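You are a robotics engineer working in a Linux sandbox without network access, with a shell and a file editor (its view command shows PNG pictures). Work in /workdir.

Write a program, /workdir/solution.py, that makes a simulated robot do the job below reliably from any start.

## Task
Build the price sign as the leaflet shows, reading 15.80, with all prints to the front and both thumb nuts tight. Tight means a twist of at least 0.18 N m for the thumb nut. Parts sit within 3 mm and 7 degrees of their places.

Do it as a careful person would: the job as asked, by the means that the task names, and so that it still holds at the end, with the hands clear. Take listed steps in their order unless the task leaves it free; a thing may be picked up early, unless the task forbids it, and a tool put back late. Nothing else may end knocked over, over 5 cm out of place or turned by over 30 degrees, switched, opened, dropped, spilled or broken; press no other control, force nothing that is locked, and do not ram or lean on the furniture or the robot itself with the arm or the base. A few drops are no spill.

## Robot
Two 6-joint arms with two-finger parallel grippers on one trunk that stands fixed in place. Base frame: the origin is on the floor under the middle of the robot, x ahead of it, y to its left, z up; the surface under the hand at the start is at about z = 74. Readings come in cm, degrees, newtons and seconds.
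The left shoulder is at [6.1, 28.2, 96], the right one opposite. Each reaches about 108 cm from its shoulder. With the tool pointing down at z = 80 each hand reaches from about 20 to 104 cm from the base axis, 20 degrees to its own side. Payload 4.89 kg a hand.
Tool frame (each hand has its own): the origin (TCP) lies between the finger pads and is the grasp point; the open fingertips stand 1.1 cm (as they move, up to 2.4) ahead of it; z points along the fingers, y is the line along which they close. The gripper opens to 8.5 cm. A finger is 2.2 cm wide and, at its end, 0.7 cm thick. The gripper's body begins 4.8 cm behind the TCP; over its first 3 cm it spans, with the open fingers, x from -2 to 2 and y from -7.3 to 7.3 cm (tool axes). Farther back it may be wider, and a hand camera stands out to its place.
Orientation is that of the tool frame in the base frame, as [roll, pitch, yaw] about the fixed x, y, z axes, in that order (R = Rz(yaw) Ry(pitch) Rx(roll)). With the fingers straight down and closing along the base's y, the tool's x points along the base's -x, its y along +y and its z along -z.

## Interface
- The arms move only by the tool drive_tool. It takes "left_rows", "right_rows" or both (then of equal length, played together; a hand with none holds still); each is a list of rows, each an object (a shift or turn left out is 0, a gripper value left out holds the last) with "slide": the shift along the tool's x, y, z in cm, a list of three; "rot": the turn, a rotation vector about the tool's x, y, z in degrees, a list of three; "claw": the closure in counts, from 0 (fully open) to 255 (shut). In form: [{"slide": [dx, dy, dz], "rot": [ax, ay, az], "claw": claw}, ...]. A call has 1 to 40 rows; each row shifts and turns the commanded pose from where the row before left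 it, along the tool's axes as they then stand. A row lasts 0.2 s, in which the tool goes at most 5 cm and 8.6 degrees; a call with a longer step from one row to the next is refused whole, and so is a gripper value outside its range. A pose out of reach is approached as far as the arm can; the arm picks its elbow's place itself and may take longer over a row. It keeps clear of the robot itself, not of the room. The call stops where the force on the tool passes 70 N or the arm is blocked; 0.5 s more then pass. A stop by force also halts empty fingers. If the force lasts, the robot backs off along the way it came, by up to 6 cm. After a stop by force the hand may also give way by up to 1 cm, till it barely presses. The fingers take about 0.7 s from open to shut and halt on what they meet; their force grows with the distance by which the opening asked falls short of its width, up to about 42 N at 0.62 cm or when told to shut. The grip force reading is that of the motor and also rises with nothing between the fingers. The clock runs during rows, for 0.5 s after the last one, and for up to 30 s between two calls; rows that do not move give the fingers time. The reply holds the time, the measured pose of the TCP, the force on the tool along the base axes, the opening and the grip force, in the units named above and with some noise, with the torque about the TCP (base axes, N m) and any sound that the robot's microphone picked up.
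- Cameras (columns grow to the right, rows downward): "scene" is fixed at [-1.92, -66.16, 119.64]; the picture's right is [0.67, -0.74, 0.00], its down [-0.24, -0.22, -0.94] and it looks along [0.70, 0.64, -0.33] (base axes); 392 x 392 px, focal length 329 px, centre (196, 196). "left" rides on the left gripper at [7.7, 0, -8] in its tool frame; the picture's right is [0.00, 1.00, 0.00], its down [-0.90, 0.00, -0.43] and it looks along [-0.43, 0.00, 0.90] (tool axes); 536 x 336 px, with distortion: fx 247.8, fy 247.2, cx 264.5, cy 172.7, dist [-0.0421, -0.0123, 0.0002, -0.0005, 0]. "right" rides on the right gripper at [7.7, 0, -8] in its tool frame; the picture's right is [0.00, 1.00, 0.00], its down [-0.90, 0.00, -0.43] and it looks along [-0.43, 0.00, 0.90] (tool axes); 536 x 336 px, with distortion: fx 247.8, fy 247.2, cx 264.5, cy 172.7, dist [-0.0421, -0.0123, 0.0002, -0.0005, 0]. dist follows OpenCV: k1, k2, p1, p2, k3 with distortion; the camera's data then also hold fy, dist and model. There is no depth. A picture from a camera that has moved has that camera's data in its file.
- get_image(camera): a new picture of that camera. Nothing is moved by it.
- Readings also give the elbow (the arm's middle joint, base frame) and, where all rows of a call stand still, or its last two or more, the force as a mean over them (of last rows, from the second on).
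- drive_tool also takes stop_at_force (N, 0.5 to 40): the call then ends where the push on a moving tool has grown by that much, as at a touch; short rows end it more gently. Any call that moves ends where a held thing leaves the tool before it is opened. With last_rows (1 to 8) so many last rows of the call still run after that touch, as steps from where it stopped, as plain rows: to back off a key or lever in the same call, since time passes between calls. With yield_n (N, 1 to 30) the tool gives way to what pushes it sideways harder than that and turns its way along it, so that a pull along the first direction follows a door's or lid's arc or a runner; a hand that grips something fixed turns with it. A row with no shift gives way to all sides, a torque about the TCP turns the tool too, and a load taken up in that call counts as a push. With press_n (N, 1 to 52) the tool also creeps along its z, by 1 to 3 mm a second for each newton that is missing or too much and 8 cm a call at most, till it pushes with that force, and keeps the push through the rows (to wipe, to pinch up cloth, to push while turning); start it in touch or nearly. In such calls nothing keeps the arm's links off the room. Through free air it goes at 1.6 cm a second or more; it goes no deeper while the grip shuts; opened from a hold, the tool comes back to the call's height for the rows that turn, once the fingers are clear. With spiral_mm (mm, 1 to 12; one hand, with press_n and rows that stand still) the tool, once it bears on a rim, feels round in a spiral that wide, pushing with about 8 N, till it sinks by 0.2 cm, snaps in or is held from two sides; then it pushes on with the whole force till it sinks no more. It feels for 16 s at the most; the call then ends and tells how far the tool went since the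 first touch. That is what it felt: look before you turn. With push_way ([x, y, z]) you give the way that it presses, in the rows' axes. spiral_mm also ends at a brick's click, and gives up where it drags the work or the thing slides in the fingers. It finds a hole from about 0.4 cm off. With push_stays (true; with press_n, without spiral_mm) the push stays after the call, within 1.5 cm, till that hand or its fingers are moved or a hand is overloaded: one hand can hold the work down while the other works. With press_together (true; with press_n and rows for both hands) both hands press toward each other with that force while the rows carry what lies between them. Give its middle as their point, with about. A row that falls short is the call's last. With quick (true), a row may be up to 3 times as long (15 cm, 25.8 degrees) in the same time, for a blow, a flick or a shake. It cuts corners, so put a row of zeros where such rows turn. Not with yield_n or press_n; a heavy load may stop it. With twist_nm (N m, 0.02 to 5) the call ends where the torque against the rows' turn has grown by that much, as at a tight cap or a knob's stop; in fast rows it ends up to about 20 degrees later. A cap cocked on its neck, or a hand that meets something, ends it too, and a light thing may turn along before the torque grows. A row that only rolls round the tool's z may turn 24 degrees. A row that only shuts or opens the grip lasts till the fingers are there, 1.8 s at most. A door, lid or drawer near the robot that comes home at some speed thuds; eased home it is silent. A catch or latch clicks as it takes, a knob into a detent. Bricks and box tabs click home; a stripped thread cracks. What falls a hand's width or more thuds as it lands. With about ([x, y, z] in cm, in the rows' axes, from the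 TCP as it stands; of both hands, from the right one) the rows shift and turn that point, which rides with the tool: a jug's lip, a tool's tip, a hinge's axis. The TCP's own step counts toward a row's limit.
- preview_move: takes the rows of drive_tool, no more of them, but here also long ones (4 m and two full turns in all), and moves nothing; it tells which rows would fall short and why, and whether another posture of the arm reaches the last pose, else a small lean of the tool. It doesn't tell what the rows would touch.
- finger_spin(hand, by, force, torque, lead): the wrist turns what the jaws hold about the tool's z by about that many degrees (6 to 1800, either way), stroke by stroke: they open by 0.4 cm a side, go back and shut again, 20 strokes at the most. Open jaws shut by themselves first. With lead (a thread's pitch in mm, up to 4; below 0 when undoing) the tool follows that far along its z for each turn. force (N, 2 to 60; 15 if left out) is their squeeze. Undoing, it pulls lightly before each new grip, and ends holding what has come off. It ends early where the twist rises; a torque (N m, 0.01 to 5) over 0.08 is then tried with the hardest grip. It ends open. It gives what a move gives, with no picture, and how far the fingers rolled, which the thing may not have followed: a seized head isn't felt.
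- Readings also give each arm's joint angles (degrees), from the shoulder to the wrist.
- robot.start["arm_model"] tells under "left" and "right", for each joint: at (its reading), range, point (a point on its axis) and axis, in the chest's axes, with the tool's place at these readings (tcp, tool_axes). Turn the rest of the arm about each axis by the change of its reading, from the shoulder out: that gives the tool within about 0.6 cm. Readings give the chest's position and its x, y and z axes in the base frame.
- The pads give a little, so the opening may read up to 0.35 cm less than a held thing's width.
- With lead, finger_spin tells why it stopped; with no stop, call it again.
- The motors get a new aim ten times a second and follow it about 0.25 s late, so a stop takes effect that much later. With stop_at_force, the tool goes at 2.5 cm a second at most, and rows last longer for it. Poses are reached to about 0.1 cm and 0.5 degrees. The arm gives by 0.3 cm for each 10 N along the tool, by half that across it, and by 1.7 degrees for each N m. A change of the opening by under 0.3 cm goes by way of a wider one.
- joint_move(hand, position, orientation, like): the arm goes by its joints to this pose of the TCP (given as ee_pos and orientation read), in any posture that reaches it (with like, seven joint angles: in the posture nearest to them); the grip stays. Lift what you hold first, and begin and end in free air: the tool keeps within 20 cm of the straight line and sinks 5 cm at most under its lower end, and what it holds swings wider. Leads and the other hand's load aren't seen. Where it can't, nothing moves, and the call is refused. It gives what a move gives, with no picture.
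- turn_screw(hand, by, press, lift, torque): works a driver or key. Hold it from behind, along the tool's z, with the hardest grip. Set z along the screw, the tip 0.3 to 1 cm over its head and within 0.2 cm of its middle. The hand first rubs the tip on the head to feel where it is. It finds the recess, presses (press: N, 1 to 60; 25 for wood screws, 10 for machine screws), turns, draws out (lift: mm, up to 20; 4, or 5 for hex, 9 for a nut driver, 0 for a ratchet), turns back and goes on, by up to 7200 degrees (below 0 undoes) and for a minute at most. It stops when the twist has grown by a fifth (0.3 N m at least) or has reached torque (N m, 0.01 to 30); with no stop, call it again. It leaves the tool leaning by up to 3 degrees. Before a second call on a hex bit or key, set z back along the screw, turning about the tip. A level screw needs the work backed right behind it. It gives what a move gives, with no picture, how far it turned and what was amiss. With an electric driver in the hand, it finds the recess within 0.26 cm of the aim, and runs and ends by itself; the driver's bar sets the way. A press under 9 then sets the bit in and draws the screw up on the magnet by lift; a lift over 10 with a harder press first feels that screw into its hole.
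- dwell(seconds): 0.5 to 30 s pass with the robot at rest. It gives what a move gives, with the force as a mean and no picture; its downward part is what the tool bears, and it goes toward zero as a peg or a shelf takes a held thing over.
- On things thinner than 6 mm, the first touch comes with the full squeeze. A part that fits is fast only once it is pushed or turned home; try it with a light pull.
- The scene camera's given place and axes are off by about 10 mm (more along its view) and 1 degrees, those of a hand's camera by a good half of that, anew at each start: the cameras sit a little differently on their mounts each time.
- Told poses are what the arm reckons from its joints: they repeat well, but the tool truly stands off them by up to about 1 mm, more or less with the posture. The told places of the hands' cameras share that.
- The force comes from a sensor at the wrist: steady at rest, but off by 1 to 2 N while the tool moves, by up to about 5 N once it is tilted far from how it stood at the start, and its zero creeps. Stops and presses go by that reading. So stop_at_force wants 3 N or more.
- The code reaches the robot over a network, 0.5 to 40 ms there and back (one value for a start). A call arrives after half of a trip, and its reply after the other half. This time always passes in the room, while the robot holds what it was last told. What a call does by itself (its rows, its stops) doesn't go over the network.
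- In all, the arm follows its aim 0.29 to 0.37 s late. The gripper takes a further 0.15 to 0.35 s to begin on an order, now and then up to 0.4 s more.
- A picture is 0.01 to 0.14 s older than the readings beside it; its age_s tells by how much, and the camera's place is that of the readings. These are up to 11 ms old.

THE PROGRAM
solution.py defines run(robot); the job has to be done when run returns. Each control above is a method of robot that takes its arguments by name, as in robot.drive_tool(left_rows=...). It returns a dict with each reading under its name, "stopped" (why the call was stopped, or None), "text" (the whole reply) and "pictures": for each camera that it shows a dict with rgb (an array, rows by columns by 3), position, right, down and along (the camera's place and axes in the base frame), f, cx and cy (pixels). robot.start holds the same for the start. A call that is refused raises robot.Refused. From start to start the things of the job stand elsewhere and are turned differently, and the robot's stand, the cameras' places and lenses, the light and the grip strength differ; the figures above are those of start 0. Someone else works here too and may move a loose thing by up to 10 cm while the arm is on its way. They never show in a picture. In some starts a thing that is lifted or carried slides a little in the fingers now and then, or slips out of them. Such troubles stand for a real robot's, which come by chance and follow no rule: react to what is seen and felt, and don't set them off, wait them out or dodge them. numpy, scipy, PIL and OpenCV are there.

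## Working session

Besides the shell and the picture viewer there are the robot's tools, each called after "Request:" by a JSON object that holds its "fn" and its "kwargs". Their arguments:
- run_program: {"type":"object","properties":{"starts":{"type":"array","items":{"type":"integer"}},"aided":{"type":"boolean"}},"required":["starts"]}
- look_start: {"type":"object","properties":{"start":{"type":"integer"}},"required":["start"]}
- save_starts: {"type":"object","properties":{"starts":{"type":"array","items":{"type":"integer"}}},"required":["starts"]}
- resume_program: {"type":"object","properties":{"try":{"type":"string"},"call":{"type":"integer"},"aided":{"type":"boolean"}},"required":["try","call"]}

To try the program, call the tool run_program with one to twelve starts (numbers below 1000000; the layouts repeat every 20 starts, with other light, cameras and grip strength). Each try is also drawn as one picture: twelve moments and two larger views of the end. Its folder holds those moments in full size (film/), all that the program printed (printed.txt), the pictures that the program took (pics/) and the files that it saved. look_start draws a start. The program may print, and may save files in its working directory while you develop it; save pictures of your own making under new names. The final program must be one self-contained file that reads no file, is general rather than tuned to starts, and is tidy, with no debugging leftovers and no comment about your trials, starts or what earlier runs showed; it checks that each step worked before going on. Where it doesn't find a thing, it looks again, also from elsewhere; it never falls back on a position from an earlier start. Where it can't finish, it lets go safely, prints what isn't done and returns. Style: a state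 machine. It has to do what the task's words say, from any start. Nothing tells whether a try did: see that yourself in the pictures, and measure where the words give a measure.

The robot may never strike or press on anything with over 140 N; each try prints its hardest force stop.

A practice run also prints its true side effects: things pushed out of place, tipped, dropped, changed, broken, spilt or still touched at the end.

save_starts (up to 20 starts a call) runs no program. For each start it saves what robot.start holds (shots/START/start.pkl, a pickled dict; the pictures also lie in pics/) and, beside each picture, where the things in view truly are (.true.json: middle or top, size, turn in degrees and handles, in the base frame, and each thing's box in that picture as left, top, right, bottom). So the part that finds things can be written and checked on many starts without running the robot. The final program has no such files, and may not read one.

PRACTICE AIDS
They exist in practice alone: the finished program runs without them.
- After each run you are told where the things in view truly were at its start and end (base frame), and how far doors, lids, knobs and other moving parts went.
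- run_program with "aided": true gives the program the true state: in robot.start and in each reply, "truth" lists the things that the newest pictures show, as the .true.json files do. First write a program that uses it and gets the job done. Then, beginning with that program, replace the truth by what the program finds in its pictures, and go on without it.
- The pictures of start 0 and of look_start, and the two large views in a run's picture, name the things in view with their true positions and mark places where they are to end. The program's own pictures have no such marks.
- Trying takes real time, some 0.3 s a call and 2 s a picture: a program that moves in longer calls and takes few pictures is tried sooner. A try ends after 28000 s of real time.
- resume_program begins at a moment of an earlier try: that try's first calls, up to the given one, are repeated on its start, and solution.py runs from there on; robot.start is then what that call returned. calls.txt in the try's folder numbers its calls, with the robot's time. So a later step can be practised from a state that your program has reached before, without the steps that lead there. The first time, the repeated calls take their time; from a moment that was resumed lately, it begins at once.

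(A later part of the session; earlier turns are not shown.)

```bash
cd /workdir; cat src/f_map.py src/g_scene.py
```

```text
# ---------------------------------------------------------------- finding things on the table

def open_sight(view):
    """1 where the picture shows the room, 0 where it shows the hand itself."""
    width, height = view.camera.size
    grid = np.stack(np.meshgrid(np.arange(2, width, 4), np.arange(2, height, 4)), -1)
    depth = cast(view.pose[:3, 3], view.rays(grid.reshape(-1, 2)), [(view.tool, s) for s in view.fingers])[0]
    free = cv2.erode(np.isinf(depth).reshape(grid.shape[:2]).astype(np.uint8), np.ones((3, 3)))
    return cv2.resize(free, (width, height), interpolation=cv2.INTER_NEAREST).astype(np.float32)


def ramp(value, low, high):
    return np.clip((value - low) / (high - low), 0, 1)


def tints(rgb):
    """How much each pixel, balanced on the table's colour, looks like each of the kit's colours (0 to 1)."""
    r, g, b = np.moveaxis(rgb, -1, 0)
    total = r + g + b + 20
    warm, ruddy = (r - b) / total - 0.045, (r - g) / total - 0.016
    depth, hue = np.hypot(warm, ruddy), np.degrees(np.arctan2(ruddy, warm))

    def around(middle, width):
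        return ramp(np.abs(hue - middle), width + 5, width)

    yellow, red = ramp(depth, 0.08, 0.22) * around(-2, 12), ramp(depth, 0.12, 0.35) * around(52, 11)
    plain = ramp(depth, 0.2, 0.11)
    return {'orange': ramp(depth, 0.2, 0.4) * around(31, 6), 'yellow': yellow, 'red': red,
            'print': np.maximum(ramp(depth, 0.15, 0.3) * around(25, 38) * (1 - around(28, 4)), yellow),
            'wood': ramp(depth, 0.04, 0.11) * ramp(depth, 0.36, 0.28) * around(22, 9),
            'teal': ramp(-ruddy, 0.04, 0.12), 'cool': ramp(-warm, 0.015, 0.04), 'plain': plain,
            'white': ramp(-warm, 0.015, 0.035) * ramp(total, 330, 430) * plain, 'table': ramp(depth, 0.04, 0.02),
            'dark': ramp(total, 370, 250) * plain * ramp(-warm, 0.0, 0.03)}


def table_colour(views):
    """The colour that the table has in these views."""
    return np.median(np.vstack([v.sample(pixels)[v.camera.inside(pixels) & (v.sample(pixels, open_sight(v)) > 0.9)]
                                for v in views for pixels in [v.pixels(TABLE_SPOTS)]]), 0)


TABLE_SPOTS = np.array([(x, y, TABLE_HEIGHT) for x in range(30, 80, 2) for y in range(-50, 52, 2)], float)


class Patch:
    """A rectangle at height z that should have a tint, which a ring round it (from that far out) should lack.
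    An upright one is a cut through a face that need not show in every view."""

    def __init__(self, tint, z, xs, ys, ring=0.5, upright=False):
        self.tint, self.z, self.xs, self.ys, self.ring, self.upright = tint, z, xs, ys, ring, upright

    def kernel(self, yaw, cell):
        reach = np.hypot(np.abs(self.xs).max(), np.abs(self.ys).max()) + (self.ring or 0) + 2
        ticks = np.arange(-int(reach / cell), int(reach / cell) + 1) * cell
        c, s = np.cos(np.radians(yaw)), np.sin(np.radians(yaw))
        x, y = c * ticks + s * ticks[:, None], c * ticks[:, None] - s * ticks
        outside = np.maximum(np.maximum(self.xs[0] - x, x - self.xs[1]), np.maximum(self.ys[0] - y, y - self.ys[1]))
        inner = ramp(outside, cell / 2, -cell / 2)
        if self.ring is None:
            return (inner / inner.sum()).astype(np.float32)
        ring = ramp(np.abs(outside - self.ring - 0.6), 0.6 + cell / 2, 0.6 - cell / 2)
        return (inner / inner.sum() - ring / ring.sum()).astype(np.float32)


class Map:
    """What several views show of a stretch of the table, laid out as seen from above."""

    def __init__(self, views, xs, ys, cell=0.4):
        self.views, self.cell = views, cell
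        self.xs, self.ys = np.arange(*xs, cell), np.arange(*ys, cell)
        self.sights = [open_sight(v) for v in views]
        self.tints = [tints(cv2.GaussianBlur(v.rgb, (0, 0), 0.8)) for v in views]
        self.levels = {}

    def layer(self, tint, z, power=1):
        """The mean of a tint over the level z above the table; masked where no view shows it.
        A higher power favours the views that show the tint."""
        if z not in self.levels:
            x, y = np.meshgrid(self.xs, self.ys)
            points = np.stack([x, y, np.full_like(x, TABLE_HEIGHT + z)], -1)
            self.levels[z] = []
            for view, sight in zip(self.views, self.sights):
                pixels = view.pixels(points).astype(np.float32)
                nearness = (40 / np.linalg.norm(points - view.pose[:3, 3], axis=2)) ** 2
                self.levels[z].append((pixels, cv2.remap(sight, pixels, None, cv2.INTER_NEAREST) * nearness))
        total = sum(cv2.remap(image[tint], pixels, None, cv2.INTER_LINEAR) ** power * weight
                    for image, (pixels, weight) in zip(self.tints, self.levels[z]))
        weights = sum(weight for _, weight in self.levels[z])
        return np.ma.array((total / np.maximum(weights, 1e-3)) ** (1 / power), np.float32, mask=weights < 1e-3)

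    def search(self, patches, yaws, count=1, apart=5.0, allowed=None):
        """The best places for a pattern of patches, as (score, pose on the table)."""
        layers = [self.layer(p.tint, p.z, 3 if p.upright else 1).filled(0) for p in patches]
        best, turned = np.full(layers[0].shape, -1.0), np.zeros(layers[0].shape)
        for yaw in yaws:
            scores = [cv2.filter2D(layer, -1, p.kernel(yaw, self.cell), borderType=cv2.BORDER_CONSTANT)
                      for p, layer in zip(patches, layers)]
            score = np.prod(np.maximum(scores, 0.02), 0) ** (1 / len(patches))
            turned[score > best] = yaw
            best = np.maximum(best, score)
        x, y = np.meshgrid(self.xs, self.ys)
        if allowed is not None:
            best[~allowed(x, y)] = -1
        found = []
        for _ in range(count):
            k = np.unravel_index(best.argmax(), best.shape)
            found.append((float(best[k]), planar(x[k], y[k], TABLE_HEIGHT, turned[k])))
            best[np.hypot(x - x[k], y - y[k]) < apart] = -1
        return found


def left_edge(views):
    """The y at which the table ends on the left, where a wall may stand; far away if no edge shows."""
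    area = Map(views, (30, 95), (25, 90))
    steps = np.convolve(np.ma.diff(np.ma.median(area.layer('cool', 0.0), axis=1)).filled(0), np.ones(5), 'same')
    return float(area.ys[steps.argmax()]) if steps.max() > 0.25 else 90.0


# ---------------------------------------------------------------- what stands where

SHAPES = {'base': base_solids, 'post': post_solids, 'bar': bar_solids, 'board': board_solids, 'rail': rail_solids,
          'nut': nut_solids, 'star': star_solids, 'leaflet': leaflet_solids, 'post rack': post_holder_solids,
          'tile rack': lambda: rack_solids(26, 0.92), 'board rack': lambda: rack_solids(24, 0.5),
          'star rack': lambda: rack_solids(9, 0.5)}
LOADS = {'tile rack': [('tile', x, 0) for x in RACK_SLOTS], 'post rack': [('post', -3.5, 0), ('post', 3.5, 180)],
         'board rack': [('board', 0, 0)], 'star rack': [('star', 0, 0)]}
PATCHES = {
    'base': [Patch('orange', 1.5, both(30.3), both(8.9)), Patch('plain', 1.5, both(10), both(1.1, -3.4), None)],
    'rail': [Patch('orange', 1.2, both(29.2), both(2.4))],
    'bar': [Patch('dark', 1.2, both(24.4), both(1.8)), Patch('plain', 1.2, both(24.4), both(6), None)],
    'nut': [Patch('dark', 1.2, both(2.1), both(2.1)), Patch('plain', 1.2, both(6), both(6), None)],
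    'tile rack': [Patch('wood', 2.0, both(26), both(4.4))],
    'star rack': [Patch('wood', 2.0, both(9), both(4.4))],
    'board rack': [Patch('wood', 2.0, both(24), both(4.4))],
    'post rack': [Patch('wood', 0.8, both(12), both(6))],
    'leaflet': [Patch('white', 0.8, both(42), (0.2, 1.4), None), Patch('table', 0, both(42), (-2.5, -0.6), None),
                Patch('white', 4, both(42), (-1, 5))],
}
RIDER_PATCHES = {'tile': ('print', 2.0), 'star': ('red', 6.0), 'board': ('cool', 24.0)}
KIT = ('base', 'leaflet', 'tile rack', 'tile rack', 'star rack', 'board rack', 'post rack', 'rail', 'bar', 'nut', 'nut')
LEAST_MATCH = {'base': 0.27, 'leaflet': 0.12, 'tile rack': 0.3, 'star rack': 0.37, 'board rack': 0.11, 'post rack': 0.27,
               'rail': 0.4, 'bar': 0.45, 'nut': 0.55}
ON_TABLE = spread(1.5, 1.5, 0.03, 0.03, 0.03, 8)


class Thing(Body):
    """A part, a rack or the base. What stands in a carrier moves with it."""

    def __init__(self, kind, pose, carrier=None):
        self.kind, self.carrier, self.placed = kind, carrier, False
        self.name = 'unread' if kind == 'tile' else kind
        super().__init__(tile_solids(self.name) if kind == 'tile' else SHAPES[kind](), pose)

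    @property
    def height(self):
        return bounds(self.solids)[1][2]

    @property
    def root(self):
        return self.carrier or self


class Scene:
    """The things found so far, and the walls."""

    def __init__(self):
        self.things, self.left_edge = [], 80.0

    @property
    def back_edge(self):
        """The table reaches at least as far as the leaflet's stand."""
        return min([t.pose[0, 3] + 21 for t in self.every('leaflet')] + [115.0])

    def walls(self):
        return [Body([box('unknown', (-60, 160), (0, 30), (0, 220))], shift(y=self.left_edge)),
                Body([box('unknown', (0, 30), (-160, 160), (0, 220))], shift(x=self.back_edge))]

    def map(self, views):
        return Map(views, (24, self.back_edge - 4), (-56, self.left_edge - 1))

    def every(self, kind):
        return [t for t in self.things if t.kind == kind]

    def riders(self, thing):
        return [t for t in self.things if t.carrier is thing]

    def whole(self, thing):
        """The thing and what stands in it, as one body."""
        extra = [s.moved(inv(thing.pose) @ t.pose) for t in self.riders(thing) for s in t.solids]
        return Body(thing.solids + extra, thing.pose)

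    def move(self, thing, pose):
        for rider in self.riders(thing):
            rider.pose = pose @ inv(thing.pose) @ rider.pose
        thing.pose = pose

    def around(self, thing):
        """What else may hide the thing in a picture."""
        return [t for t in self.things if thing not in (t, t.carrier)
                and (t.held or np.linalg.norm(t.pose[:2, 3] - thing.pose[:2, 3]) < 35)]

    def refine(self, thing, views, reach):
        """Fit a thing that is within reach (cm) of its pose to the views; gives the share of confirmed edges."""
        body, others = self.whole(thing), self.around(thing)
        length, still = np.ptp(bounds(thing.solids), axis=0)[0], (0, 1)
        swing = still if thing.kind == 'nut' else (min(12, 70 * reach / length), 9)
        snap(body, views, others, step_grid((reach, 17), (reach, 17), still, still, still, swing))
        fit = Fit(views, {body: ON_TABLE}, others, reaches=(4, 2.5))
        self.move(thing, planar(*body.pose[:2, 3], TABLE_HEIGHT, yaw_of(body.pose)))
        return fit.support(body)

    def patches(self, thing):
        patches = list(PATCHES[thing.kind])
        for rider in self.riders(thing):
            if rider.kind in RIDER_PATCHES and not rider.placed:
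                tint, width = RIDER_PATCHES[rider.kind]
                patches.append(Patch(tint, 6.0, both(width, (inv(thing.pose) @ rider.pose)[0, 3]), both(0.7), None, True))
        return patches

    def vacant(self, thing, x, y):
        """Where on a grid the thing's middle could be without lying in another thing."""
        free = np.ones(x.shape, bool)
        for other in self.things:
            if other is not thing and other.carrier is None and not other.held:
                low, high = bounds(other.solids)
                local = apply(inv(other.pose), np.stack([x, y, np.full_like(x, TABLE_HEIGHT)], -1))[..., :2]
                free &= (np.maximum(low[:2] - local, local - high[:2]) > 0.9).any(-1)
        return free

    def locate(self, thing, area, yaws):
        """Look for the thing in the mapped area and put it at the best match. False if nothing matches."""
        was, matches = thing.pose, []
        for score, pose in area.search(self.patches(thing), yaws, 3, 3.0, lambda x, y: self.vacant(thing, x, y)):
            if not matches or score > 0.7 * matches[0][1]:
                self.move(thing, pose)
                support = self.refine(thing, area.views, 2.0)
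                vacant = self.vacant(thing, *thing.pose[:2, 3:]).all()
                matches.append((score * (support + 0.25) * vacant, score, thing.pose, support))
        best = max(matches, key=lambda match: match[0])
        thing.matches = matches
        found = best[0] > LEAST_MATCH[thing.kind]
        self.move(thing, best[2] if found else was)
        return found

    def discover(self, kind, area):
        """Add a thing of that kind, with what stands in it, if the area shows one."""
        thing = Thing(kind, np.eye(4))
        new = [thing] + [Thing(part, planar(x, 0, RACK_FLOOR, yaw), thing) for part, x, yaw in LOADS.get(kind, [])]
        self.things += new
        yaws = {'base': range(-180, 180, 3), 'nut': (0,), 'leaflet': range(-120, -59, 3)}.get(kind, range(-180, 0, 3))
        if not self.locate(thing, area, yaws):
            self.things = [t for t in self.things if t not in new]

    def missing(self):
        kinds = list(KIT)
        for thing in self.things:
            if thing.kind in kinds:
                kinds.remove(thing.kind)
        return kinds


# ---------------------------------------------------------------- prints and grooves

SEGMENTS = {'a': (both(1.7), both(0.5, 6.1)), 'g': (both(1.7), both(0.5, 3.95)), 'd': (both(1.7), both(0.5, 1.8)),
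            'f': (both(0.5, -0.95), (3.9, 6.0)), 'b': (both(0.5, 0.95), (3.9, 6.0)),
            'e': (both(0.5, -0.95), (1.9, 4.0)), 'c': (both(0.5, 0.95), (1.9, 4.0)),
            'i': (both(0.5), (1.9, 6.0)), 'p': (both(0.8), both(0.8, 2.0))}
GLYPHS = {'0': 'abcdef', '1': 'i', '2': 'abdeg', '3': 'abcdg', '4': 'bcfg', '5': 'acdfg', '6': 'acdefg', '7': 'abc',
          '8': 'abcdefg', '9': 'abcdfg', '.': 'p', 'unit': ''}


def face(view, part, xs, zs, y):
    """The tints on an upright plane of a part, in cells of a millimetre."""
    x, z = np.meshgrid(np.arange(*xs, 0.1), np.arange(*zs, 0.1))
    return tints(view.sample(view.pixels(apply(part.pose, np.stack([x, np.full_like(x, y), z], -1)))))


def tile_picture(name, printed):
    """How a tile's front or back looks: 1 for yellow, -1 for red, 0 for anything else."""
    x, z = np.meshgrid(np.arange(-2.3, 2.31, 0.1), np.arange(1.4, 6.7, 0.1))
    picture = (np.abs(x) < TILE_WIDTHS.get(name, 3.4) / 2) * (-1.0 if name == 'unit' else 1.0)
    if printed and name == 'unit':
        picture[(np.abs(x) < 1.3) & (np.abs(z - 4.2) < 2.1)] = -0.55
    for xs, zs in (SEGMENTS[key] for key in GLYPHS[name] * printed):
        picture[(x > xs[0]) & (x < xs[1]) & (z > zs[0]) & (z < zs[1])] = -1
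    return cv2.GaussianBlur(picture.astype(np.float32), (0, 0), 1.3)


def read_tile(view, tile):
    """What the view shows printed on a tile's front; None if nothing can be read there."""
    seen = face(view, tile, (-2.8, 2.81), (1.1, 7.0), -0.45)
    seen = (seen['yellow'] - seen['red']).astype(np.float32)
    choices = [(name, True) for name in GLYPHS] + [(name, False) for name in ('0', '.', 'unit')]
    errors = [cv2.matchTemplate(seen, picture, cv2.TM_SQDIFF).min() / picture.size
              for picture in (tile_picture(*choice) for choice in choices)]
    name, printed = choices[int(np.argmin(errors))]
    tile.errors = sorted(zip(np.round(errors, 3), choices))[:2]
    return name if printed and min(errors) < 0.25 else None


def read_front(view, part):
    """The name of a tile, the board or the star if the view shows its print on the front, else None."""
    if part.kind == 'tile':
        return read_tile(view, part)
    if part.kind == 'board':
        part.errors = face(view, part, both(22), (2, 6.5), -0.2)['teal'].mean()
        return 'board' if face(view, part, both(22), (2, 6.5), -0.2)['teal'].mean() > 0.15 else None
    part.errors = face(view, part, both(3.6), (4.4, 6.0), -0.2)['red'].mean()
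    return 'star' if face(view, part, both(3.6), (4.4, 6.0), -0.2)['red'].mean() < 0.8 else None


def groove_turn(views, post):
    """By how much to turn a post's frame to have its x toward the groove, which shows dark on its top."""
    spot = np.array([(x, y, POST_HEIGHT) for x in (0.62, 0.75, 0.88) for y in (-0.25, 0, 0.25)])
    levels = []
    for angle in (0, 90, 180, 270):
        points, seen = apply(post.pose @ turn('z', angle), spot), []
        for view in views:
            eye = view.pose[:3, 3]
            hiding = [(post.pose, post.solids[-1])] + [(view.tool, s) for s in view.fingers]
            seen += list(view.sample(view.pixels(points)).mean(1)[cast(eye, points - eye, hiding)[0] > 1])
        levels.append(np.median(seen) if len(seen) > 3 else np.nan)
    post.errors = levels
    darkest = int(np.nanargmin(levels))
    return 90 * darkest if levels[darkest] < 0.6 * levels[0] else 0
```

```bash
cd /workdir; cat src/m_job.py src/z_dev.py
```

```text
# ---------------------------------------------------------------- the job

class Handling:
    """How a kind of part is handled: the height of the grasp point over its foot, its width between the
    fingers, the height of its seat over the table, and how far over the seat it first meets the sign."""

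    def __init__(self, grip, width, seat, entry):
        self.grip, self.width, self.seat, self.entry = grip, width, seat, entry


HANDLING = {'tile': Handling(7.0, 0.8, PLATE, 1.2), 'post': Handling(14.5, 2.0, PLATE, 2.8),
            'bar': Handling(2.6, 1.8, 8.8, 8.8), 'board': Handling(7.2, 0.4, 10.2, 7.4),
            'rail': Handling(2.55, 2.4, 17.6, 2.4), 'nut': Handling(2.7, 2.56, 18.8, 1.2),
            'star': Handling(8.0, 0.4, 18.8, 1.4)}
STEPS = [(name, x) for name, x in POCKETS.items()] + \
        [('post', -POST_X), ('post', POST_X), ('bar', 0), ('board', 0), ('rail', 0),
         ('nut', -POST_X), ('nut', POST_X), ('star', 0)]
HOMES = {'left': planar(31, 38, 112, 0) @ DOWN, 'right': planar(33, -48, 112, 0) @ DOWN}
SURVEY = {'left': ((43, 29, 12), (72, 29, 0), (56, 6, 12)), 'right': ((43, -33, 12), (72, -31, 0), (71, -6, 0))}
POSE_DOUBT = spread(0.03, 0.03, 0.03, 0.06, 0.06, 0.06)
MOUNT_DOUBT = spread(0.6, 0.6, 0.6, 1.5, 1.5, 1.5)


class Job:
    def __init__(self, robot):
        self.robot = robot
        self.arms = {side: Arm(robot, side) for side in ('left', 'right')}
        self.scene = Scene()
        self.state, self.arm = 'survey', self.arms['left']
        self.overview, self.views, self.rounds = [], [], 0
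        self.step, self.part, self.base, self.flip = 0, None, None, 0
        self.lost, self.resume = None, None

    def advance(self):
        self.state = getattr(self, self.state)()

    # ------------------------------------------------------------ helpers

    def obstacles(self, arm, *skip):
        idle = [Body([box('unknown', (-5, 10.5), both(16), (-40, 2.5))], home)
                for side, home in HOMES.items() if side != arm.side]
        things = [t for t in self.scene.things if t not in skip and not t.held]
        return Obstacles(things + self.scene.walls() + idle, TABLE_HEIGHT)

    def use(self, arm):
        """Send the other arm home and go on with this one."""
        other = self.arm
        if other is not arm and gap(other.pose, HOMES[other.side])[0] > 3:
            other.travel(HOMES[other.side], self.obstacles(other))
        self.arm = arm

    def peek(self, target, yaw, distances, leans, turns=(0,)):
        """A picture of the target from the first viewpoint that the arm can get to; None if there is none."""
        arm, obstacles = self.arm, self.obstacles(self.arm)
        inward = -np.sign(HOMES[arm.side][1, 3])
        choices = [(i + 1.5 * j + abs(more) / 15 + aside / 5, distance, lean, more, aside)
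                   for i, distance in enumerate(distances) for j, lean in enumerate(leans)
                   for more in turns for aside in (0, 5, 10)]
        for _, distance, lean, more, aside in sorted(choices):
            path = arm.route(shift(y=inward * aside) @ arm.facing(target, yaw + more, distance, lean), obstacles)
            if path is not None:
                if not arm.follow(path):
                    raise Trouble(f'the {arm.side} arm was stopped: {arm.stopped}')
                return arm.look()
        return None

    def nearer_arm(self, thing):
        return self.arms['left' if thing.pose[1, 3] > 0 else 'right']

    def seats(self):
        """The poses in which the part of this step may sit in the sign."""
        kind, x = self.part.kind, STEPS[self.step][1]
        yaws = {'post': (180 * (x > 0),), 'bar': (0, 180), 'rail': (0, 180), 'nut': (0, 180)}.get(kind, (0,))
        return [self.base.pose @ planar(x, 0, HANDLING[kind].seat, yaw) for yaw in yaws]

    def grips(self, arm):
        """The ways for the arm to hold the part, best first, as (score, tool in the part's frame, seat's number)."""
        part, how = self.part, HANDLING[self.part.kind]
        obstacles, options = self.obstacles(arm, part), []

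        def ease(T, rise, wanted):
            there = arm.reach(T)
            if there is None or arm.reach(shift(z=rise) @ T) is None:
                return -99.0
            joints = there[0]
            room = arm.room([T], obstacles, joints, opening=how.width + 2.4)[0]
            return min(room, wanted) - 0.002 * abs(joints[5]) - 0.01 * max(0, 60 - joints[2])

        for lean in (0, -8, 8, -15, 15, -22, 22) if part.carrier else (0,):
            for flip in (180, 0):
                hold = planar(0, 0, how.grip, flip) @ turn('y', lean) @ DOWN
                here = ease(part.pose @ hold, 8, 1.8) - 0.03 * abs(lean)
                options += [(here + ease(seat @ hold, how.entry + 6, 1.0), hold, k)
                            for k, seat in enumerate(self.seats())]
        return sorted(options, key=lambda option: -option[0])

    # ------------------------------------------------------------ states

    def survey(self):
        scene, high = self.scene, Obstacles([], 100)
        self.arms['right'].travel(HOMES['right'], high)
        for side, spots in SURVEY.items():
            arm, views = self.arms[side], []
            self.arm.travel(HOMES[self.arm.side], high) if arm is not self.arm else None
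            self.arm = arm
            for x, y, lean in spots:
                arm.travel(planar(x - 5 * self.rounds, y, 109, 20 * self.rounds) @ turn('y', lean) @ DOWN, high)
                views.append(arm.look())
            arm.camera.balance(views, PALETTE[TABLE] / table_colour(views))
            self.overview += views
        self.rounds += 1
        scene.left_edge = left_edge(self.overview)
        for kind in ('base', 'leaflet'):
            if not scene.every(kind):
                scene.discover(kind, scene.map(self.overview))
        if scene.every('base'):
            self.base = scene.every('base')[0]
            Fit(self.overview, {self.base: ON_TABLE}, mount=MOUNT_DOUBT / 2)
        area = scene.map(self.overview)
        for kind in scene.missing():
            scene.discover(kind, area)
        note('edge', scene.left_edge, scene.missing(), *[f'{t.kind[:5]} {max(m[0] for m in t.matches):.2f}' for t in scene.things if not t.carrier])
        if scene.missing():
            if self.rounds < 3:
                return 'survey'
            raise Trouble('not found: ' + ', '.join(scene.missing()))
        return 'calibrate'

    def calibrate(self):
        scene, base, views = self.scene, self.base, []
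        for arm in sorted(self.arms.values(), key=lambda arm: arm is not self.arm):
            self.use(arm)
            for yaw, lean in ((-80, 15), (0, -12), (0, 25), (80, 15)):
                views.append(self.peek(apply(base.pose, (0, 0, 2)), yaw, (24, 28, 32), (lean, lean - 10)))
        views = [v for v in views if v is not None]
        Fit(views, {base: ON_TABLE}, scene.around(base), mount=MOUNT_DOUBT, reaches=(16, 10, 6, 3), spacing=7)
        fit = Fit(views, {base: spread(1, 1, 0.1, 0.05, 0.05, 2)}, scene.around(base), mount=MOUNT_DOUBT,
                  slip=POSE_DOUBT, reaches=(3, 2))
        note('base', brief(base.pose), *[fit.support(base, v) for v in views])
        for thing in scene.things:
            if thing.carrier is None and thing is not base:
                scene.refine(thing, self.overview, (4, 2), 5.0)
        check(self, 'survey', None, True)
        return 'read'

    def read(self):
        scene = self.scene
        racks = [t for kind in ('tile rack', 'star rack', 'board rack') for t in scene.every(kind)]
        for rack in racks:
            self.use(self.nearer_arm(rack))
            for side in range(2):
                view = self.peek(apply(rack.pose, (0, 0, 4)), yaw_of(rack.pose) + 90, (24, 28), (-22, -12, 0),
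                                 (0, 15, -15, 30, -30))
                support = scene.refine(rack, [view], (8, 4, 2))
                names = [read_front(view, part) for part in scene.riders(rack)]
                note('read', rack.kind, support, names, [p.errors for p in scene.riders(rack)])
                if any(names):
                    break
                scene.move(rack, rack.pose @ turn('z', 180))
            for part, name in zip(scene.riders(rack), names):
                if part.kind == 'tile' and name:
                    part.name, part.solids = name, tile_solids(name)
        return 'choose'

    def choose(self):
        if self.step == len(STEPS):
            return 'end'
        name, x = STEPS[self.step]
        spot = apply(self.base.pose, (x, 0, 0))
        waiting = [t for t in self.scene.things if t.name == name and not t.placed]
        self.part = part = min(waiting, key=lambda t: np.linalg.norm(t.pose[:3, 3] - spot))

        def fitness(arm):
            across = max(0.0, -np.sign(HOMES[arm.side][1, 3]) * part.pose[1, 3])
            return self.grips(arm)[0][0] - 0.04 * across + 0.1 * (arm is self.arm)

        self.use(max(self.arms.values(), key=fitness))
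        return 'find'

    def find(self):
        part = self.part
        yaw = 0 if part.kind == 'nut' else wrap(yaw_of(part.root.pose) + 90, 180)
        view = self.peek(apply(part.pose, (0, 0, 0.6 * part.height)), yaw, (20, 24, 28), (0, -10),
                         (0, 25, -25, 50, -50))
        if view is None:
            raise Trouble(f'no view of the {part.name}')
        support = self.scene.refine(part.root, [view], (8, 4, 2))
        note('found', self.arm.side, support, error(self, part))
        if support < 0.3:
            self.lost, self.resume = part.root, 'choose'
            return 'search'
        self.views = [view]
        return 'pick'

    def search(self):
        scene, thing = self.scene, self.lost
        x, y = thing.pose[:2, 3]
        views = [self.peek((x + dx, y, TABLE_HEIGHT), yaw, (38, 42, 34), (lean, lean - 12), (0, 20, -20))
                 for dx, yaw, lean in ((-3, -15, 0), (3, 15, 15))]
        area = Map([v for v in views if v is not None], (x - 30, x + 30), (y - 30, y + 30))
        yaws = (0,) if thing.kind == 'nut' else yaw_of(thing.pose) + np.arange(-60, 61, 3)
        found = scene.locate(thing, area, yaws)
        note('search', thing.kind, found, [(round(m[0], 2), brief(m[2])[[0, 1, 5]]) for m in thing.matches], error(self, thing))
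        if not found:
            raise Trouble('lost')
        return self.resume

    def pick(self):
        scene, part, arm, how = self.scene, self.part, self.arm, HANDLING[self.part.kind]
        arm.open(how.width + 2.4)
        rise = part.height - how.grip + (7.5 if part.kind in ('bar', 'rail') else 4.0)
        for _, hold, self.flip in self.grips(arm)[:6]:
            path = arm.route(shift(z=rise) @ part.pose @ hold, self.obstacles(arm))
            if path is not None:
                break
        else:
            raise Trouble('no way')
        if not arm.follow(path):
            raise Trouble(f'the {arm.side} arm was stopped: {arm.stopped}')
        view = arm.look()
        check(self, 'above', part)
        body = scene.whole(part.root)
        fit = Fit(self.views + [view], {body: spread(1, 1, 0.05, 0.1, 0.1, 3)}, scene.around(part.root), reaches=(5, 3, 2.5),
                  slip=POSE_DOUBT)
        support = [fit.support(body, v) for v in self.views + [view]]
        if min(support) < 0.25:
            note('moved?', *support)
            self.lost, self.resume = part.root, 'choose'
            return 'search'
        told = view.tool @ inv(view.slip) @ inv(view.tool) @ body.pose
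        scene.move(part.root, planar(*told[:3, 3], yaw_of(told)))
        view.slip = np.eye(4)
        note('above', *support, error(self, part))
        if part.carrier:
            pass
        if part.kind == 'post':
            note('groove', groove_turn(self.views + [view], part), np.round(part.errors))
        grasp = planar(*part.pose[:3, 3], yaw_of(part.pose)) @ hold
        arm.slide(shift(z=0.6) @ grasp, 1.0, stop_at_force=8)
        arm.slide(shift(z=-0.6) @ arm.aim)
        arm.settle(grasp, within=0.08)
        arm.shut()
        arm.look(); check(self, 'gripped', part)
        note('gripped', arm.opening, arm.squeeze, arm.force)
        self.origin = part.carrier
        part.pose = frame((inv(arm.pose) @ part.pose)[:3, 3] * (1, 0, 1), hold[:3, :3].T)
        part.held, part.carrier, arm.load = True, None, part
        arm.slide(shift(z=4.0 if part.kind == 'post' else 3.0) @ arm.aim, 0.5, stop_at_force=12)
        note('lifted', arm.opening, arm.squeeze, arm.force, arm.stopped)
        return 'align'

    def goal(self, height):
        return shift(z=height) @ self.seats()[self.flip] @ inv(self.part.pose)

    def align(self):
        part, arm, how = self.part, self.arm, HANDLING[self.part.kind]
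        above = how.entry + (2.4 if part.kind in ('bar', 'board') else 0) + 2.0
        arm.look(); check(self, 'lifted', part)
        try:
            arm.travel(self.goal(above), self.obstacles(arm))
        finally:
            view = arm.look(); check(self, 'carried', part)
        note('base', self.scene.refine(self.base, [view], (5, 3, 2)), error(self, self.base))
        arm.slide(self.goal(how.entry + 1.0), 1.0, stop_at_force=6)
        arm.settle(self.goal(how.entry + 1.0), part.pose[:3, 3], 0.05)
        was = part.pose
        arm.look(); check(self, 'aligned', part)
        return 'insert' if part.pose is was else 'align'

    def insert(self):
        part, arm, how = self.part, self.arm, HANDLING[self.part.kind]
        arm.feel(shift(z=-how.entry - 1.0 - 0.4) @ arm.aim, 6.0)
        miss = inv(self.seats()[self.flip]) @ arm.pose @ part.pose
        note('stopped', str(arm.stopped)[:20], arm.force, arm.torque, brief(miss))
        arm.look(); check(self, 'inserted', part)
        miss = inv(self.seats()[self.flip]) @ arm.pose @ part.pose
        if miss[2, 3] > (0.8 if part.kind == 'nut' else 0.3):
            raise Trouble('jam')
        return 'tighten' if part.kind == 'nut' else 'release'

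    def tighten(self):
        arm = self.arm
        for _ in range(6):
            arm.read(self.robot.finger_spin(hand=arm.side, by=1800, force=15, torque=0.35, lead=1.0))
            arm.aim = arm.pose
            note('spin', arm.text.split('\n')[-3:], brief(arm.pose))
            if arm.stopped:
                break
        arm.shut()
        before = heading(arm.pose)
        arm.follow(between(arm.aim, arm.aim @ turn('z', 40), 40), twist_nm=0.26)
        note('check', str(arm.stopped)[:150], before - heading(arm.pose))
        return 'release'

    def release(self):
        part, arm, how = self.part, self.arm, HANDLING[self.part.kind]
        arm.open(how.width + 1.6)
        part.pose, part.held, arm.load, part.carrier = self.seats()[self.flip], False, None, self.base
        arm.slide(shift(z=part.height - how.grip + 5.0) @ arm.aim, 1.5)
        part.placed = True
        view = arm.look(); check(self, 'placed', part)
        self.step += 1
        return 'choose'

    def dropped(self):
        arm, part = self.arm, self.part
        at = arm.pose @ part.pose
        arm.load = None
        arm.rest(); arm.open(HANDLING[part.kind].width + 2.4)
        arm.slide(shift(z=8) @ arm.aim); arm.look()
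        t = truth_of(self, part)
        line = f'DROP {part.name} from {brief(at)} to {t and t[0]["centre"]} yaw {t and t[0]["yaw"]} tilt {t and t[0]["tilt"]} {t and t[0]["foot_top_z"]}'
        note(line); print(line)
        t = t[0]
        part.held = False
        if t['tilt'] > 6 or t['foot_top_z'][0] > 75:
            return 'end'
        part.pose, part.carrier = true_pose(t), self.origin if t['foot_top_z'][0] > 74.5 else None
        return 'choose'


# ======================= development harness (never part of the final program)
import pickle, time, traceback, os


class Tap:
    def __init__(self, robot, calls=0):
        self._r, self.calls, self.log, self.start = robot, calls, [], robot.start
        self.Refused, self.truth, self.clock, self.label = robot.Refused, {}, 0.0, ''
        self.note(robot.start)

    def note(self, reply):
        for t in reply.get('truth') or []:
            if isinstance(t, dict):
                self.truth.setdefault(t['name'], [])
        seen = {}
        tr = reply.get('truth')
        if isinstance(tr, dict):
            tr = tr.get('things', [])
        for t in tr or []:
            seen.setdefault(t['name'], []).append(t)
        self.seen = seen or getattr(self, 'seen', {})
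        self.clock = reply.get('clock', self.clock)

    def __getattr__(self, name):
        def call(**k):
            self.calls += 1
            t = time.time()
            r = getattr(self._r, name)(**k)
            self.note(r)
            extra = [x for x in r['text'].split('\n') if not x.startswith(('left', 'right', 'chest', 'clock', 'stopped', 'taken', 'fingers', 'strokes'))]
            if extra and name != 'get_image': note('HEARD', self.calls, extra); print('HEARD', self.calls, self.label, extra)
            self.log.append((self.calls, name, self.label, k, {a: b for a, b in r.items() if a != 'pictures'}, time.time() - t))
            return r
        return call


def dump(job, tap, name):
    class P(pickle.Pickler):
        def persistent_id(self, o):
            if o is tap: return 'robot'
            if isinstance(o, type) and globals().get(o.__name__) is o and o.__module__ == Tap.__module__: return o.__name__
            if isinstance(o, np.ndarray) and o.ndim == 3 and o.shape[0] == 336: return 'image'
    with open(name, 'wb') as f: P(f).dump(job)


def undump(name, tap):
    class U(pickle.Unpickler):
        def persistent_load(self, p):
            return tap if p == 'robot' else np.zeros((336, 536, 3), np.float32) if p == 'image' else globals()[p]
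    with open(name, 'rb') as f: return U(f).load()


NOTES = None


def note(*words):
    print('   ', *[np.round(w, 2) if isinstance(w, (float, np.ndarray)) else (w[0], round(w[1], 2)) if isinstance(w, tuple) and len(w) == 2 else w for w in words], flush=True, file=NOTES)


def brief(T):
    return np.round(np.r_[T[:3, 3], Rotation.from_matrix(T[:3, :3]).as_euler('xyz', degrees=True)], 2)


TRUE_NAMES = {'number one tile': '1', 'number five tile': '5', 'decimal point tile': '.', 'number eight tile': '8',
              'number zero tile': '0', 'unit tile': 'unit', 'number six tile': '6', 'number three tile': '3',
              'grooved post': 'post', 'middle bar': 'bar', 'name board': 'board', 'top rail': 'rail',
              'thumb nut': 'nut', 'offer star': 'star', 'sign base': 'base', 'near tile holder': 'tile rack', 'far tile holder': 'tile rack',
              'post holder': 'post rack', 'star holder': 'star rack', 'name board holder': 'board rack'}
TRUE_HEIGHT = {'post': 18.4, 'bar': 1.4, 'board': 7.2, 'rail': 2.6, 'nut': 1.6, 'star': 8.8, 'base': 4.4, 'tile': 7.0, 'post rack': 3.0}


def true_pose(t):
    return planar(t['centre'][0], t['centre'][1], t['foot_top_z'][0], t['yaw'])


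def truth_of(job, thing):
    T = job.arm.pose @ thing.pose if thing.held else thing.pose
    c = apply(T, (0, 0, TRUE_HEIGHT.get(thing.kind, 2.0) / 2))
    found = [t for n, ts in job.robot.seen.items() if TRUE_NAMES.get(n) == thing.name for t in ts]
    if not found: return None
    t = min(found, key=lambda t: np.linalg.norm(np.array(t['centre']) - c))
    twins = [o for o in job.scene.things if o.name == thing.name and o is not thing and not o.held]
    if any(np.linalg.norm(o.pose[:2, 3] - t['centre'][:2]) < 1.5 for o in twins): return None
    return t, (np.array(t['centre']) - c) @ T[:3, :3], 0 if thing.kind == 'nut' else wrap(t['yaw'] - yaw_of(T), 180 if thing.kind in ('bar', 'rail') else 360)


def error(job, thing):
    r = truth_of(job, thing)
    return 'err ?' if r is None else f'err {r[1][0]:.2f} {r[1][1]:.2f} {r[1][2]:.2f} yaw {r[2]:.1f} tilt {r[0]["tilt"]}'


def check(job, where, part, quiet=False):
    """compare all with the truth"""
    for thing in job.scene.things:
        r = truth_of(job, thing)
        if r is None: continue
        t, d, dy = r
        odd = np.linalg.norm(d) > (0.22 if thing.held else 0.7) or abs(dy) > 4 or t['tilt'] > (1 if thing.held else 4)
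        if odd and getattr(thing, 'told', None) != t['centre']:
            thing.told = t['centre']
            line = f'EVENT {job.robot.calls} {job.robot.label} {where}: {thing.name} {"held" if thing.held else ""} {error(job, thing)} {t["foot_top_z"]} open {job.arm.opening}'
            note(line); print(line)
        if thing.held and odd and FIX:
            if job.arm.opening < HANDLING[thing.kind].width - 0.25: raise Trouble('dropped')
            if np.linalg.norm(d) > 0.22: thing.pose = thing.pose @ shift(d[0], 0, d[2])


FIX = True


def run(robot):
    np.set_printoptions(precision=2, suppress=True, linewidth=200)
    global NOTES
    NOTES = open('notes.txt', 'w')
    t0 = time.time()
    if RESUME:
        tap = Tap(robot, int(RESUME.split('_')[-1][:-4]))
        job = undump('/workdir/runs/' + RESUME, tap)
    else:
        tap = Tap(robot)
        job = Job(tap)
    os.makedirs('st', exist_ok=True) if False else None
    try:
        while job.state != 'end':
            tap.label = f'{job.state} {getattr(job.part, "name", "")}'
            dump(job, tap, f'state_{job.state}_{tap.calls}.pkl') if job.state in DUMP else None
            print(f'[{tap.calls}] {tap.clock:.0f}s {tap.label}', flush=True, file=NOTES)
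            if STOP and STOP(job): break
            try:
                job.advance()
            except Trouble as e:
                if job.part is not None and job.part.held and job.arm.opening < HANDLING[job.part.kind].width - 0.25: job.state = 'dropped'
                else: raise
    except Exception:
        traceback.print_exc(file=NOTES); NOTES.flush(); print('CRASH', tap.label, traceback.format_exc().strip().split('\n')[-1])
    pickle.dump(tap.log, open('log.pkl', 'wb'))
    dump(job, tap, f'state_last_{tap.calls}.pkl')
    print('calls', tap.calls, 'pictures', sum(l[1] == 'get_image' for l in tap.log), 'real', round(time.time() - t0), 'own', round(time.time() - t0 - sum(l[-1] for l in tap.log)), 'clock', tap.clock)
```

```bash
cd /workdir; cat tools/dev.py tools/t17.py tools/sub.py tools/truth.py; ls runs | tail -30; du -sh runs; df -h /workdir | tail -1
```

```text
import pickle,sys,glob,os,time
import numpy as np,cv2
np.set_printoptions(precision=3,suppress=True,linewidth=200)
for f in sorted(glob.glob('/workdir/src/[a-w]_*.py')): exec(compile(open(f).read(),f,'exec'))
_a=np.radians(25.45)
NOM=frame((7.7,0,-8),np.array([[0,1,0],[-np.cos(_a),0,-np.sin(_a)],[-np.sin(_a),0,np.cos(_a)]]).T)
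def campose(p):
    return frame(p['position'],Rotation.from_matrix(np.column_stack([p['right'],p['down'],p['along']])).as_matrix())
def toolpose(r,h): return frame(r[h+'_ee_pos'],Rotation.from_euler('xyz',r[h+'_orientation'],degrees=True).as_matrix())
def crude_fingers(o):
    return [box('unknown',(-1.6,1.8),(s*(o/2-0.4),s*(o/2+1.9)),(-4,2.9-1.2*(o/8.5)**2)) for s in(-1,1)]+[box('unknown',(-2.2,2.2),(s*(o/2-0.4),s*7.6),(-8,-0.6-1.2*(o/8.5)**2)) for s in(-1,1)]
def load(run,src='cam',fingers=None):
    L=pickle.load(open(f'/workdir/runs/{run}/log.pkl','rb')); cams={};V={}
    for name,h,r,p in L:
        if h=='scene': continue
        cams.setdefault(h,Camera(p,NOM.copy()))
        T=campose(p)@inv(NOM) if src=='cam' or h+'_ee_pos' not in r else toolpose(r,h)
        V[name]=View(cams[h],p['rgb'],T,(fingers or crude_fingers)(r.get(h+'_opening',8.5))); V[name].reading=r; V[name].hand=h
    return cams,V
def draw(view,edges,s=3,crop=None,gamma=0.8):
    im=cv2.resize((255*(view.rgb[...,::-1]/255)**gamma).astype(np.uint8),None,fx=s,fy=s,interpolation=cv2.INTER_CUBIC)
    for e in edges:
        if e.view is not view or not len(e.points): continue
        at,_=e.project(); m=e.misses()
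        for p,mm,st in zip(at,m,e.strength):
            c=(0,255,0) if abs(mm)<0.4 and st>.15 else (255,255,0) if abs(mm)<0.8 and st>.15 else (255,0,255) if st>.15 else (255,0,0)
            cv2.circle(im,tuple(np.round(((p+0.5)*s-0.5)*8).astype(int)),8,c,-1,cv2.LINE_AA,3)
    if crop is not None: x0,y0,x1,y1=crop; im=im[y0*s:y1*s,x0*s:x1*s]
    return im
def rectify(view,T,xs,ys,res=40):
    x=np.arange(xs[0],xs[1],1/res);y=np.arange(ys[1],ys[0],-1/res)
    P=np.stack([*np.meshgrid(x,y),np.zeros((len(y),len(x)))],-1)
    return view.sample(view.pixels(apply(T,P)))
def tile_imgs(ims,cols):
    h=max(i.shape[0] for i in ims); w=max(i.shape[1] for i in ims); rows=(len(ims)+cols-1)//cols
    M=np.zeros((rows*h,cols*w,3),np.uint8)
    for k,i in enumerate(ims):
        r,c=divmod(k,cols); M[r*h:r*h+i.shape[0],c*w:c*w+i.shape[1]]=i
    return M
def geofit(edges,make,p0,free,sig=None):
    """refine named geometry params together with nothing else (poses fixed)"""
    from scipy.optimize import least_squares
    S0=make(p0); loc=[]
    for e in edges:
        l=np.zeros_like(e.points)
        for k in np.unique(e.owner): m=e.owner==k; l[m]=apply(inv(S0[k].pose),e.points[m])/S0[k].half
        loc.append(l)
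    def setp(x):
        p={**p0,**dict(zip(free,x))}; S=make(p)
        for e,l in zip(edges,loc):
            for k in np.unique(e.owner): m=e.owner==k; e.points[m]=apply(S[k].pose,l[m]*S[k].half)
        return p
    x0=np.array([p0[k] for k in free])
    def res(x):
        setp(x); return np.concatenate([e.misses()*np.sqrt(e.strength) for e in edges if len(e.points)]+[(x-x0)*3])
    r=least_squares(res,x0,loss='cauchy',f_scale=0.4,diff_step=1e-4,max_nfev=15)
    return setp(r.x)
def bundle(F,makers,p0,free,sig=0.3,lens=None,iters=4):
    """joint refinement of the Fit's unknowns and geometry params. makers: {body: fn(p)->solids}"""
    edges=[e for e in F.edges if len(e.points)]
    loc={}
    for e in edges:
        if e.body in makers:
            S0=e.body.solids; l=np.zeros_like(e.points)
            for k in np.unique(e.owner): m=e.owner==k; l[m]=apply(inv(S0[k].pose),e.points[m])/S0[k].half
            loc[id(e)]=l
    def setp(p):
        for b,mk in makers.items(): b.solids=mk(p)
        for e in edges:
            if id(e) in loc:
                S=e.body.solids
                for k in np.unique(e.owner): m=e.owner==k; e.points[m]=apply(S[k].pose,loc[id(e)][m]*S[k].half)
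        for c,(f0,c0) in (lens or {}).items():
            c.focal=f0*(1+p['df']/100); c.centre=c0+np.array([p['dcx'],p['dcy']])*10
    p=dict(p0); n=6*len(F.unknowns); st=np.concatenate([e.strength for e in edges])
    for it in range(iters):
        setp(p); r=np.concatenate([e.misses() for e in edges]); J=np.zeros((len(r),n+len(free))); o=0
        for e in edges:
            sl=slice(o,o+len(e.points)); o+=len(e.points)
            for k,(thing,_,_) in enumerate(F.unknowns):
                if thing is e.body: J[sl,6*k:6*k+6]=e.slopes(inv(e.view.pose)@e.body.place(e.view))
                elif thing is e.view.camera: J[sl,6*k:6*k+6]=-e.slopes(np.eye(4))
                elif thing is e.view and not e.body.held: J[sl,6*k:6*k+6]=-e.slopes(inv(e.view.camera.mount))
        for j,name in enumerate(free):
            setp({**p,name:p[name]+1e-3}); J[:,n+j]=(np.concatenate([e.misses() for e in edges])-r)*1e3
        w=st/(1+(r/0.6)**2)**2/0.36; H=J.T@(J*w[:,None]); g=J.T@(r*w)
        for k,(thing,name,al) in enumerate(F.unknowns):
            i=np.arange(6*k,6*k+6); H[i,i]+=1/al**2; g[i]+=frame_step(inv(F.priors[k])@getattr(thing,name))/al**2
        for j,name in enumerate(free): H[n+j,n+j]+=1/sig**2; g[n+j]+=(p[name]-p0[name])/sig**2
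        d=-np.linalg.solve(H,g)
        for k,(thing,name,_) in enumerate(F.unknowns): setattr(thing,name,getattr(thing,name)@step_frame(d[6*k:6*k+6]))
        for j,name in enumerate(free): p[name]+=d[n+j]
    setp(p); return p
def mad(F): return round(float(np.median(np.abs(np.concatenate([e.misses()[e.strength>.3] for e in F.edges if len(e.points)])))),3)
def show(p): return {k:round(float(v),3) for k,v in p.items()}
def mnt(c): return np.r_[c.mount[:3,3],np.degrees(frame_step(inv(NOM)@c.mount)[3:])]
M12={'right':[7.744,.448,-8.017,-.007,-.148,-.47],'left':[7.957,.208,-8.119,-.541,.681,-.134]}
def setmount(cams,M=M12):
    for h,c in cams.items(): c.mount=frame(M[h][:3],NOM[:3,:3]@Rotation.from_rotvec(M[h][3:],degrees=True).as_matrix())
def gridimg(im,xs,ys,res,gain=1.0,gamma=0.8,label=''):
    M=(255*np.clip(im*gain/255,0,1)**gamma).astype(np.uint8)[...,::-1].copy()
    for X in np.arange(np.ceil(xs[0]),xs[1]): u=int((X-xs[0])*res); cv2.line(M,(u,0),(u,10),(255,0,0)); cv2.putText(M,str(int(X)),(u-4,22),0,.4,(255,0,0))
    for Y in np.arange(np.ceil(ys[0]),ys[1]): v=int((ys[1]-Y)*res); cv2.line(M,(0,v),(10,v),(255,0,0)); cv2.putText(M,str(int(Y)),(12,v+4),0,.4,(255,0,0))
    cv2.putText(M,label,(30,M.shape[0]-6),0,.45,(0,255,0)); return M
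def rect(v,T,xs,ys,res,**k): return gridimg(rectify(v,T,xs,ys,res),xs,ys,res,**k)
UP=turn('x',90)
exec(compile(open('/workdir/src/z_dev.py').read(),'z_dev','exec'))
class FakeTap:
    seen={}
def state(run,pat='last'):
    f=sorted(glob.glob(f'/workdir/runs/{run}/state_{pat}*.pkl'))[0]; return undump(f,FakeTap())
def loadrun(run,job=None):
    """[(call,label,side,view,truth)] for each hand picture of a dev run"""
    job=job or state(run); L=pickle.load(open(f'/workdir/runs/{run}/log.pkl','rb'))
    gets=[l for l in L if l[1]=='get_image']; pics=sorted(glob.glob(f'/workdir/runs/{run}/pics/*.png'),key=lambda f:int(os.path.basename(f).split('_')[0]))[-len(gets):]
    last=None; out=[]; k=0
    for l in L:
        if l[1]!='get_image':
            if 'left_ee_pos' in l[4]: last=l[4]
            continue
        f=pics[k]; k+=1; h=l[3]['camera']
        if h=='scene' or last is None: continue
        v=View(job.arms[h].camera,cv2.imread(f)[...,::-1],toolpose(last,h),finger_solids(last[h+'_opening'])); v.call,v.label,v.side,v.truth,v.opening,v.file=l[0],l[2],h,l[4].get('truth'),last[h+'_opening'],f
        out.append(v)
    return out
import json
def start_truth(s):
    T={}
    for c in ('scene','right','left'):
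        for t in json.load(open(f'/workdir/shots/{s%20}/pics/000_{c}.true.json'))['things']: T[(t['name'],tuple(t['centre']))]=t
    out={}
    for (n,_),t in T.items():
        if n in TRUE_NAMES: out.setdefault(TRUE_NAMES[n],[]).append(true_pose(t))
    return out
def survey_views(run):
    V=[v for v in loadrun(run) if v.label.startswith('survey')][:6]
    for h in ('left','right'):
        W=[v for v in V if v.side==h]
        for v in W: v.rgb=cv2.imread(v.file)[...,::-1].astype(np.float32)
        g=PALETTE[TABLE]/table_colour(W)
        for v in W: v.rgb=(v.rgb*g).astype(np.float32)
    return V
exec(open('/workdir/tools/dev.py').read())
exec(open('/workdir/tools/t16.py').read().split("if __name__")[0].split('\n',1)[1])
def fullviews(run):
    job=state(run); V=loadrun(run,job)
    for v in V: v.rgb=cv2.imread(v.file)[...,::-1]*v.camera.gain
    return job,V
for run in sys.argv[1:]:
    s=int(run.split('start')[1]); job,V=fullviews(run); cal=any(v.label.startswith('calib') for v in V); V=[v for v in V if v.label.startswith('survey')][:6]; t0=time.time(); ref=refs(s)
    LEAST_MATCH.update({k:0.1 for k in KIT})
    S=Scene(); S.left_edge=left_edge(V)
    for k in('base','leaflet'): S.discover(k,S.map(V))
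    A=S.map(V)
    for k in S.missing(): S.discover(k,A)
    out=f'{s}{"" if cal else "u"} {S.missing()}:'
    LEAST_MATCH.update({k:-1 for k in KIT})
    for k in dict.fromkeys(KIT):
        own=[max(t.matches,key=lambda m:m[0])[0] for t in S.every(k)] or [0]
        err=max([min([np.linalg.norm(R[:2,3]-t.pose[:2,3]) for R in ref[k]] or [t.pose[0,3]]) for t in S.every(k)] or [99])
        if k[:4] not in sys.argv[0]+os.environ.get("K",k): continue
        out+=f' | {k[:5]} {min(own):.2f} e{err:.1f}'
        if k in('leaflet','base'): continue
        keep=list(S.things); S.discover(k,A); t=S.things[len(keep)]; m=max(t.matches,key=lambda m:m[0]); S.things=keep
        out+=f' >{m[0]:.2f}'+(f'@{m[2][0,3]:.0f},{m[2][1,3]:.0f}' if m[0]>.5*min(own) else '')
    print(out,flush=True)
def sub(p,*pairs):
    p='/workdir/'+p; s=open(p).read()
    for a,b in zip(pairs[::2],pairs[1::2]):
        assert a in s,(p,a); s=s.replace(a,b)
    open(p,'w').write(s)
def cut(p,a,b,new):
    p='/workdir/'+p; s=open(p).read(); i=s.index(a); j=len(s) if b is None else s.index(b,i)
    open(p,'w').write(s[:i]+new+s[j:])
import json,sys
for s in range(20):
    T={}
    for c in ('scene','right','left'):
        d=json.load(open(f'shots/{s}/pics/000_{c}.true.json'))
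        for t in d['things']:
            T[(t['name'],tuple(t['centre']))]=t
    print(s,'; '.join(f"{k[0].replace('number ','').replace(' tile','')} {t['centre'][0]:.0f},{t['centre'][1]:.0f}@{t['yaw']:.0f}" for k,t in sorted(T.items())), 'z',sorted(T.items())[0][1]['foot_top_z'])
015_start0
016_start1
016_start2
016_start3
016_start4
017_start1
017_start2
017_start3
017_start5
017_start6
017_start7
018_start1
018_start15
018_start17
018_start2
018_start3
018_start5
018_start6
018_start7
019_start17
020_start10
020_start11
020_start12
020_start13
020_start21
020_start25
020_start26
020_start37
020_start8
020_start9
705M	runs
/dev/vda        252G  2.1G   80G   3% /
```

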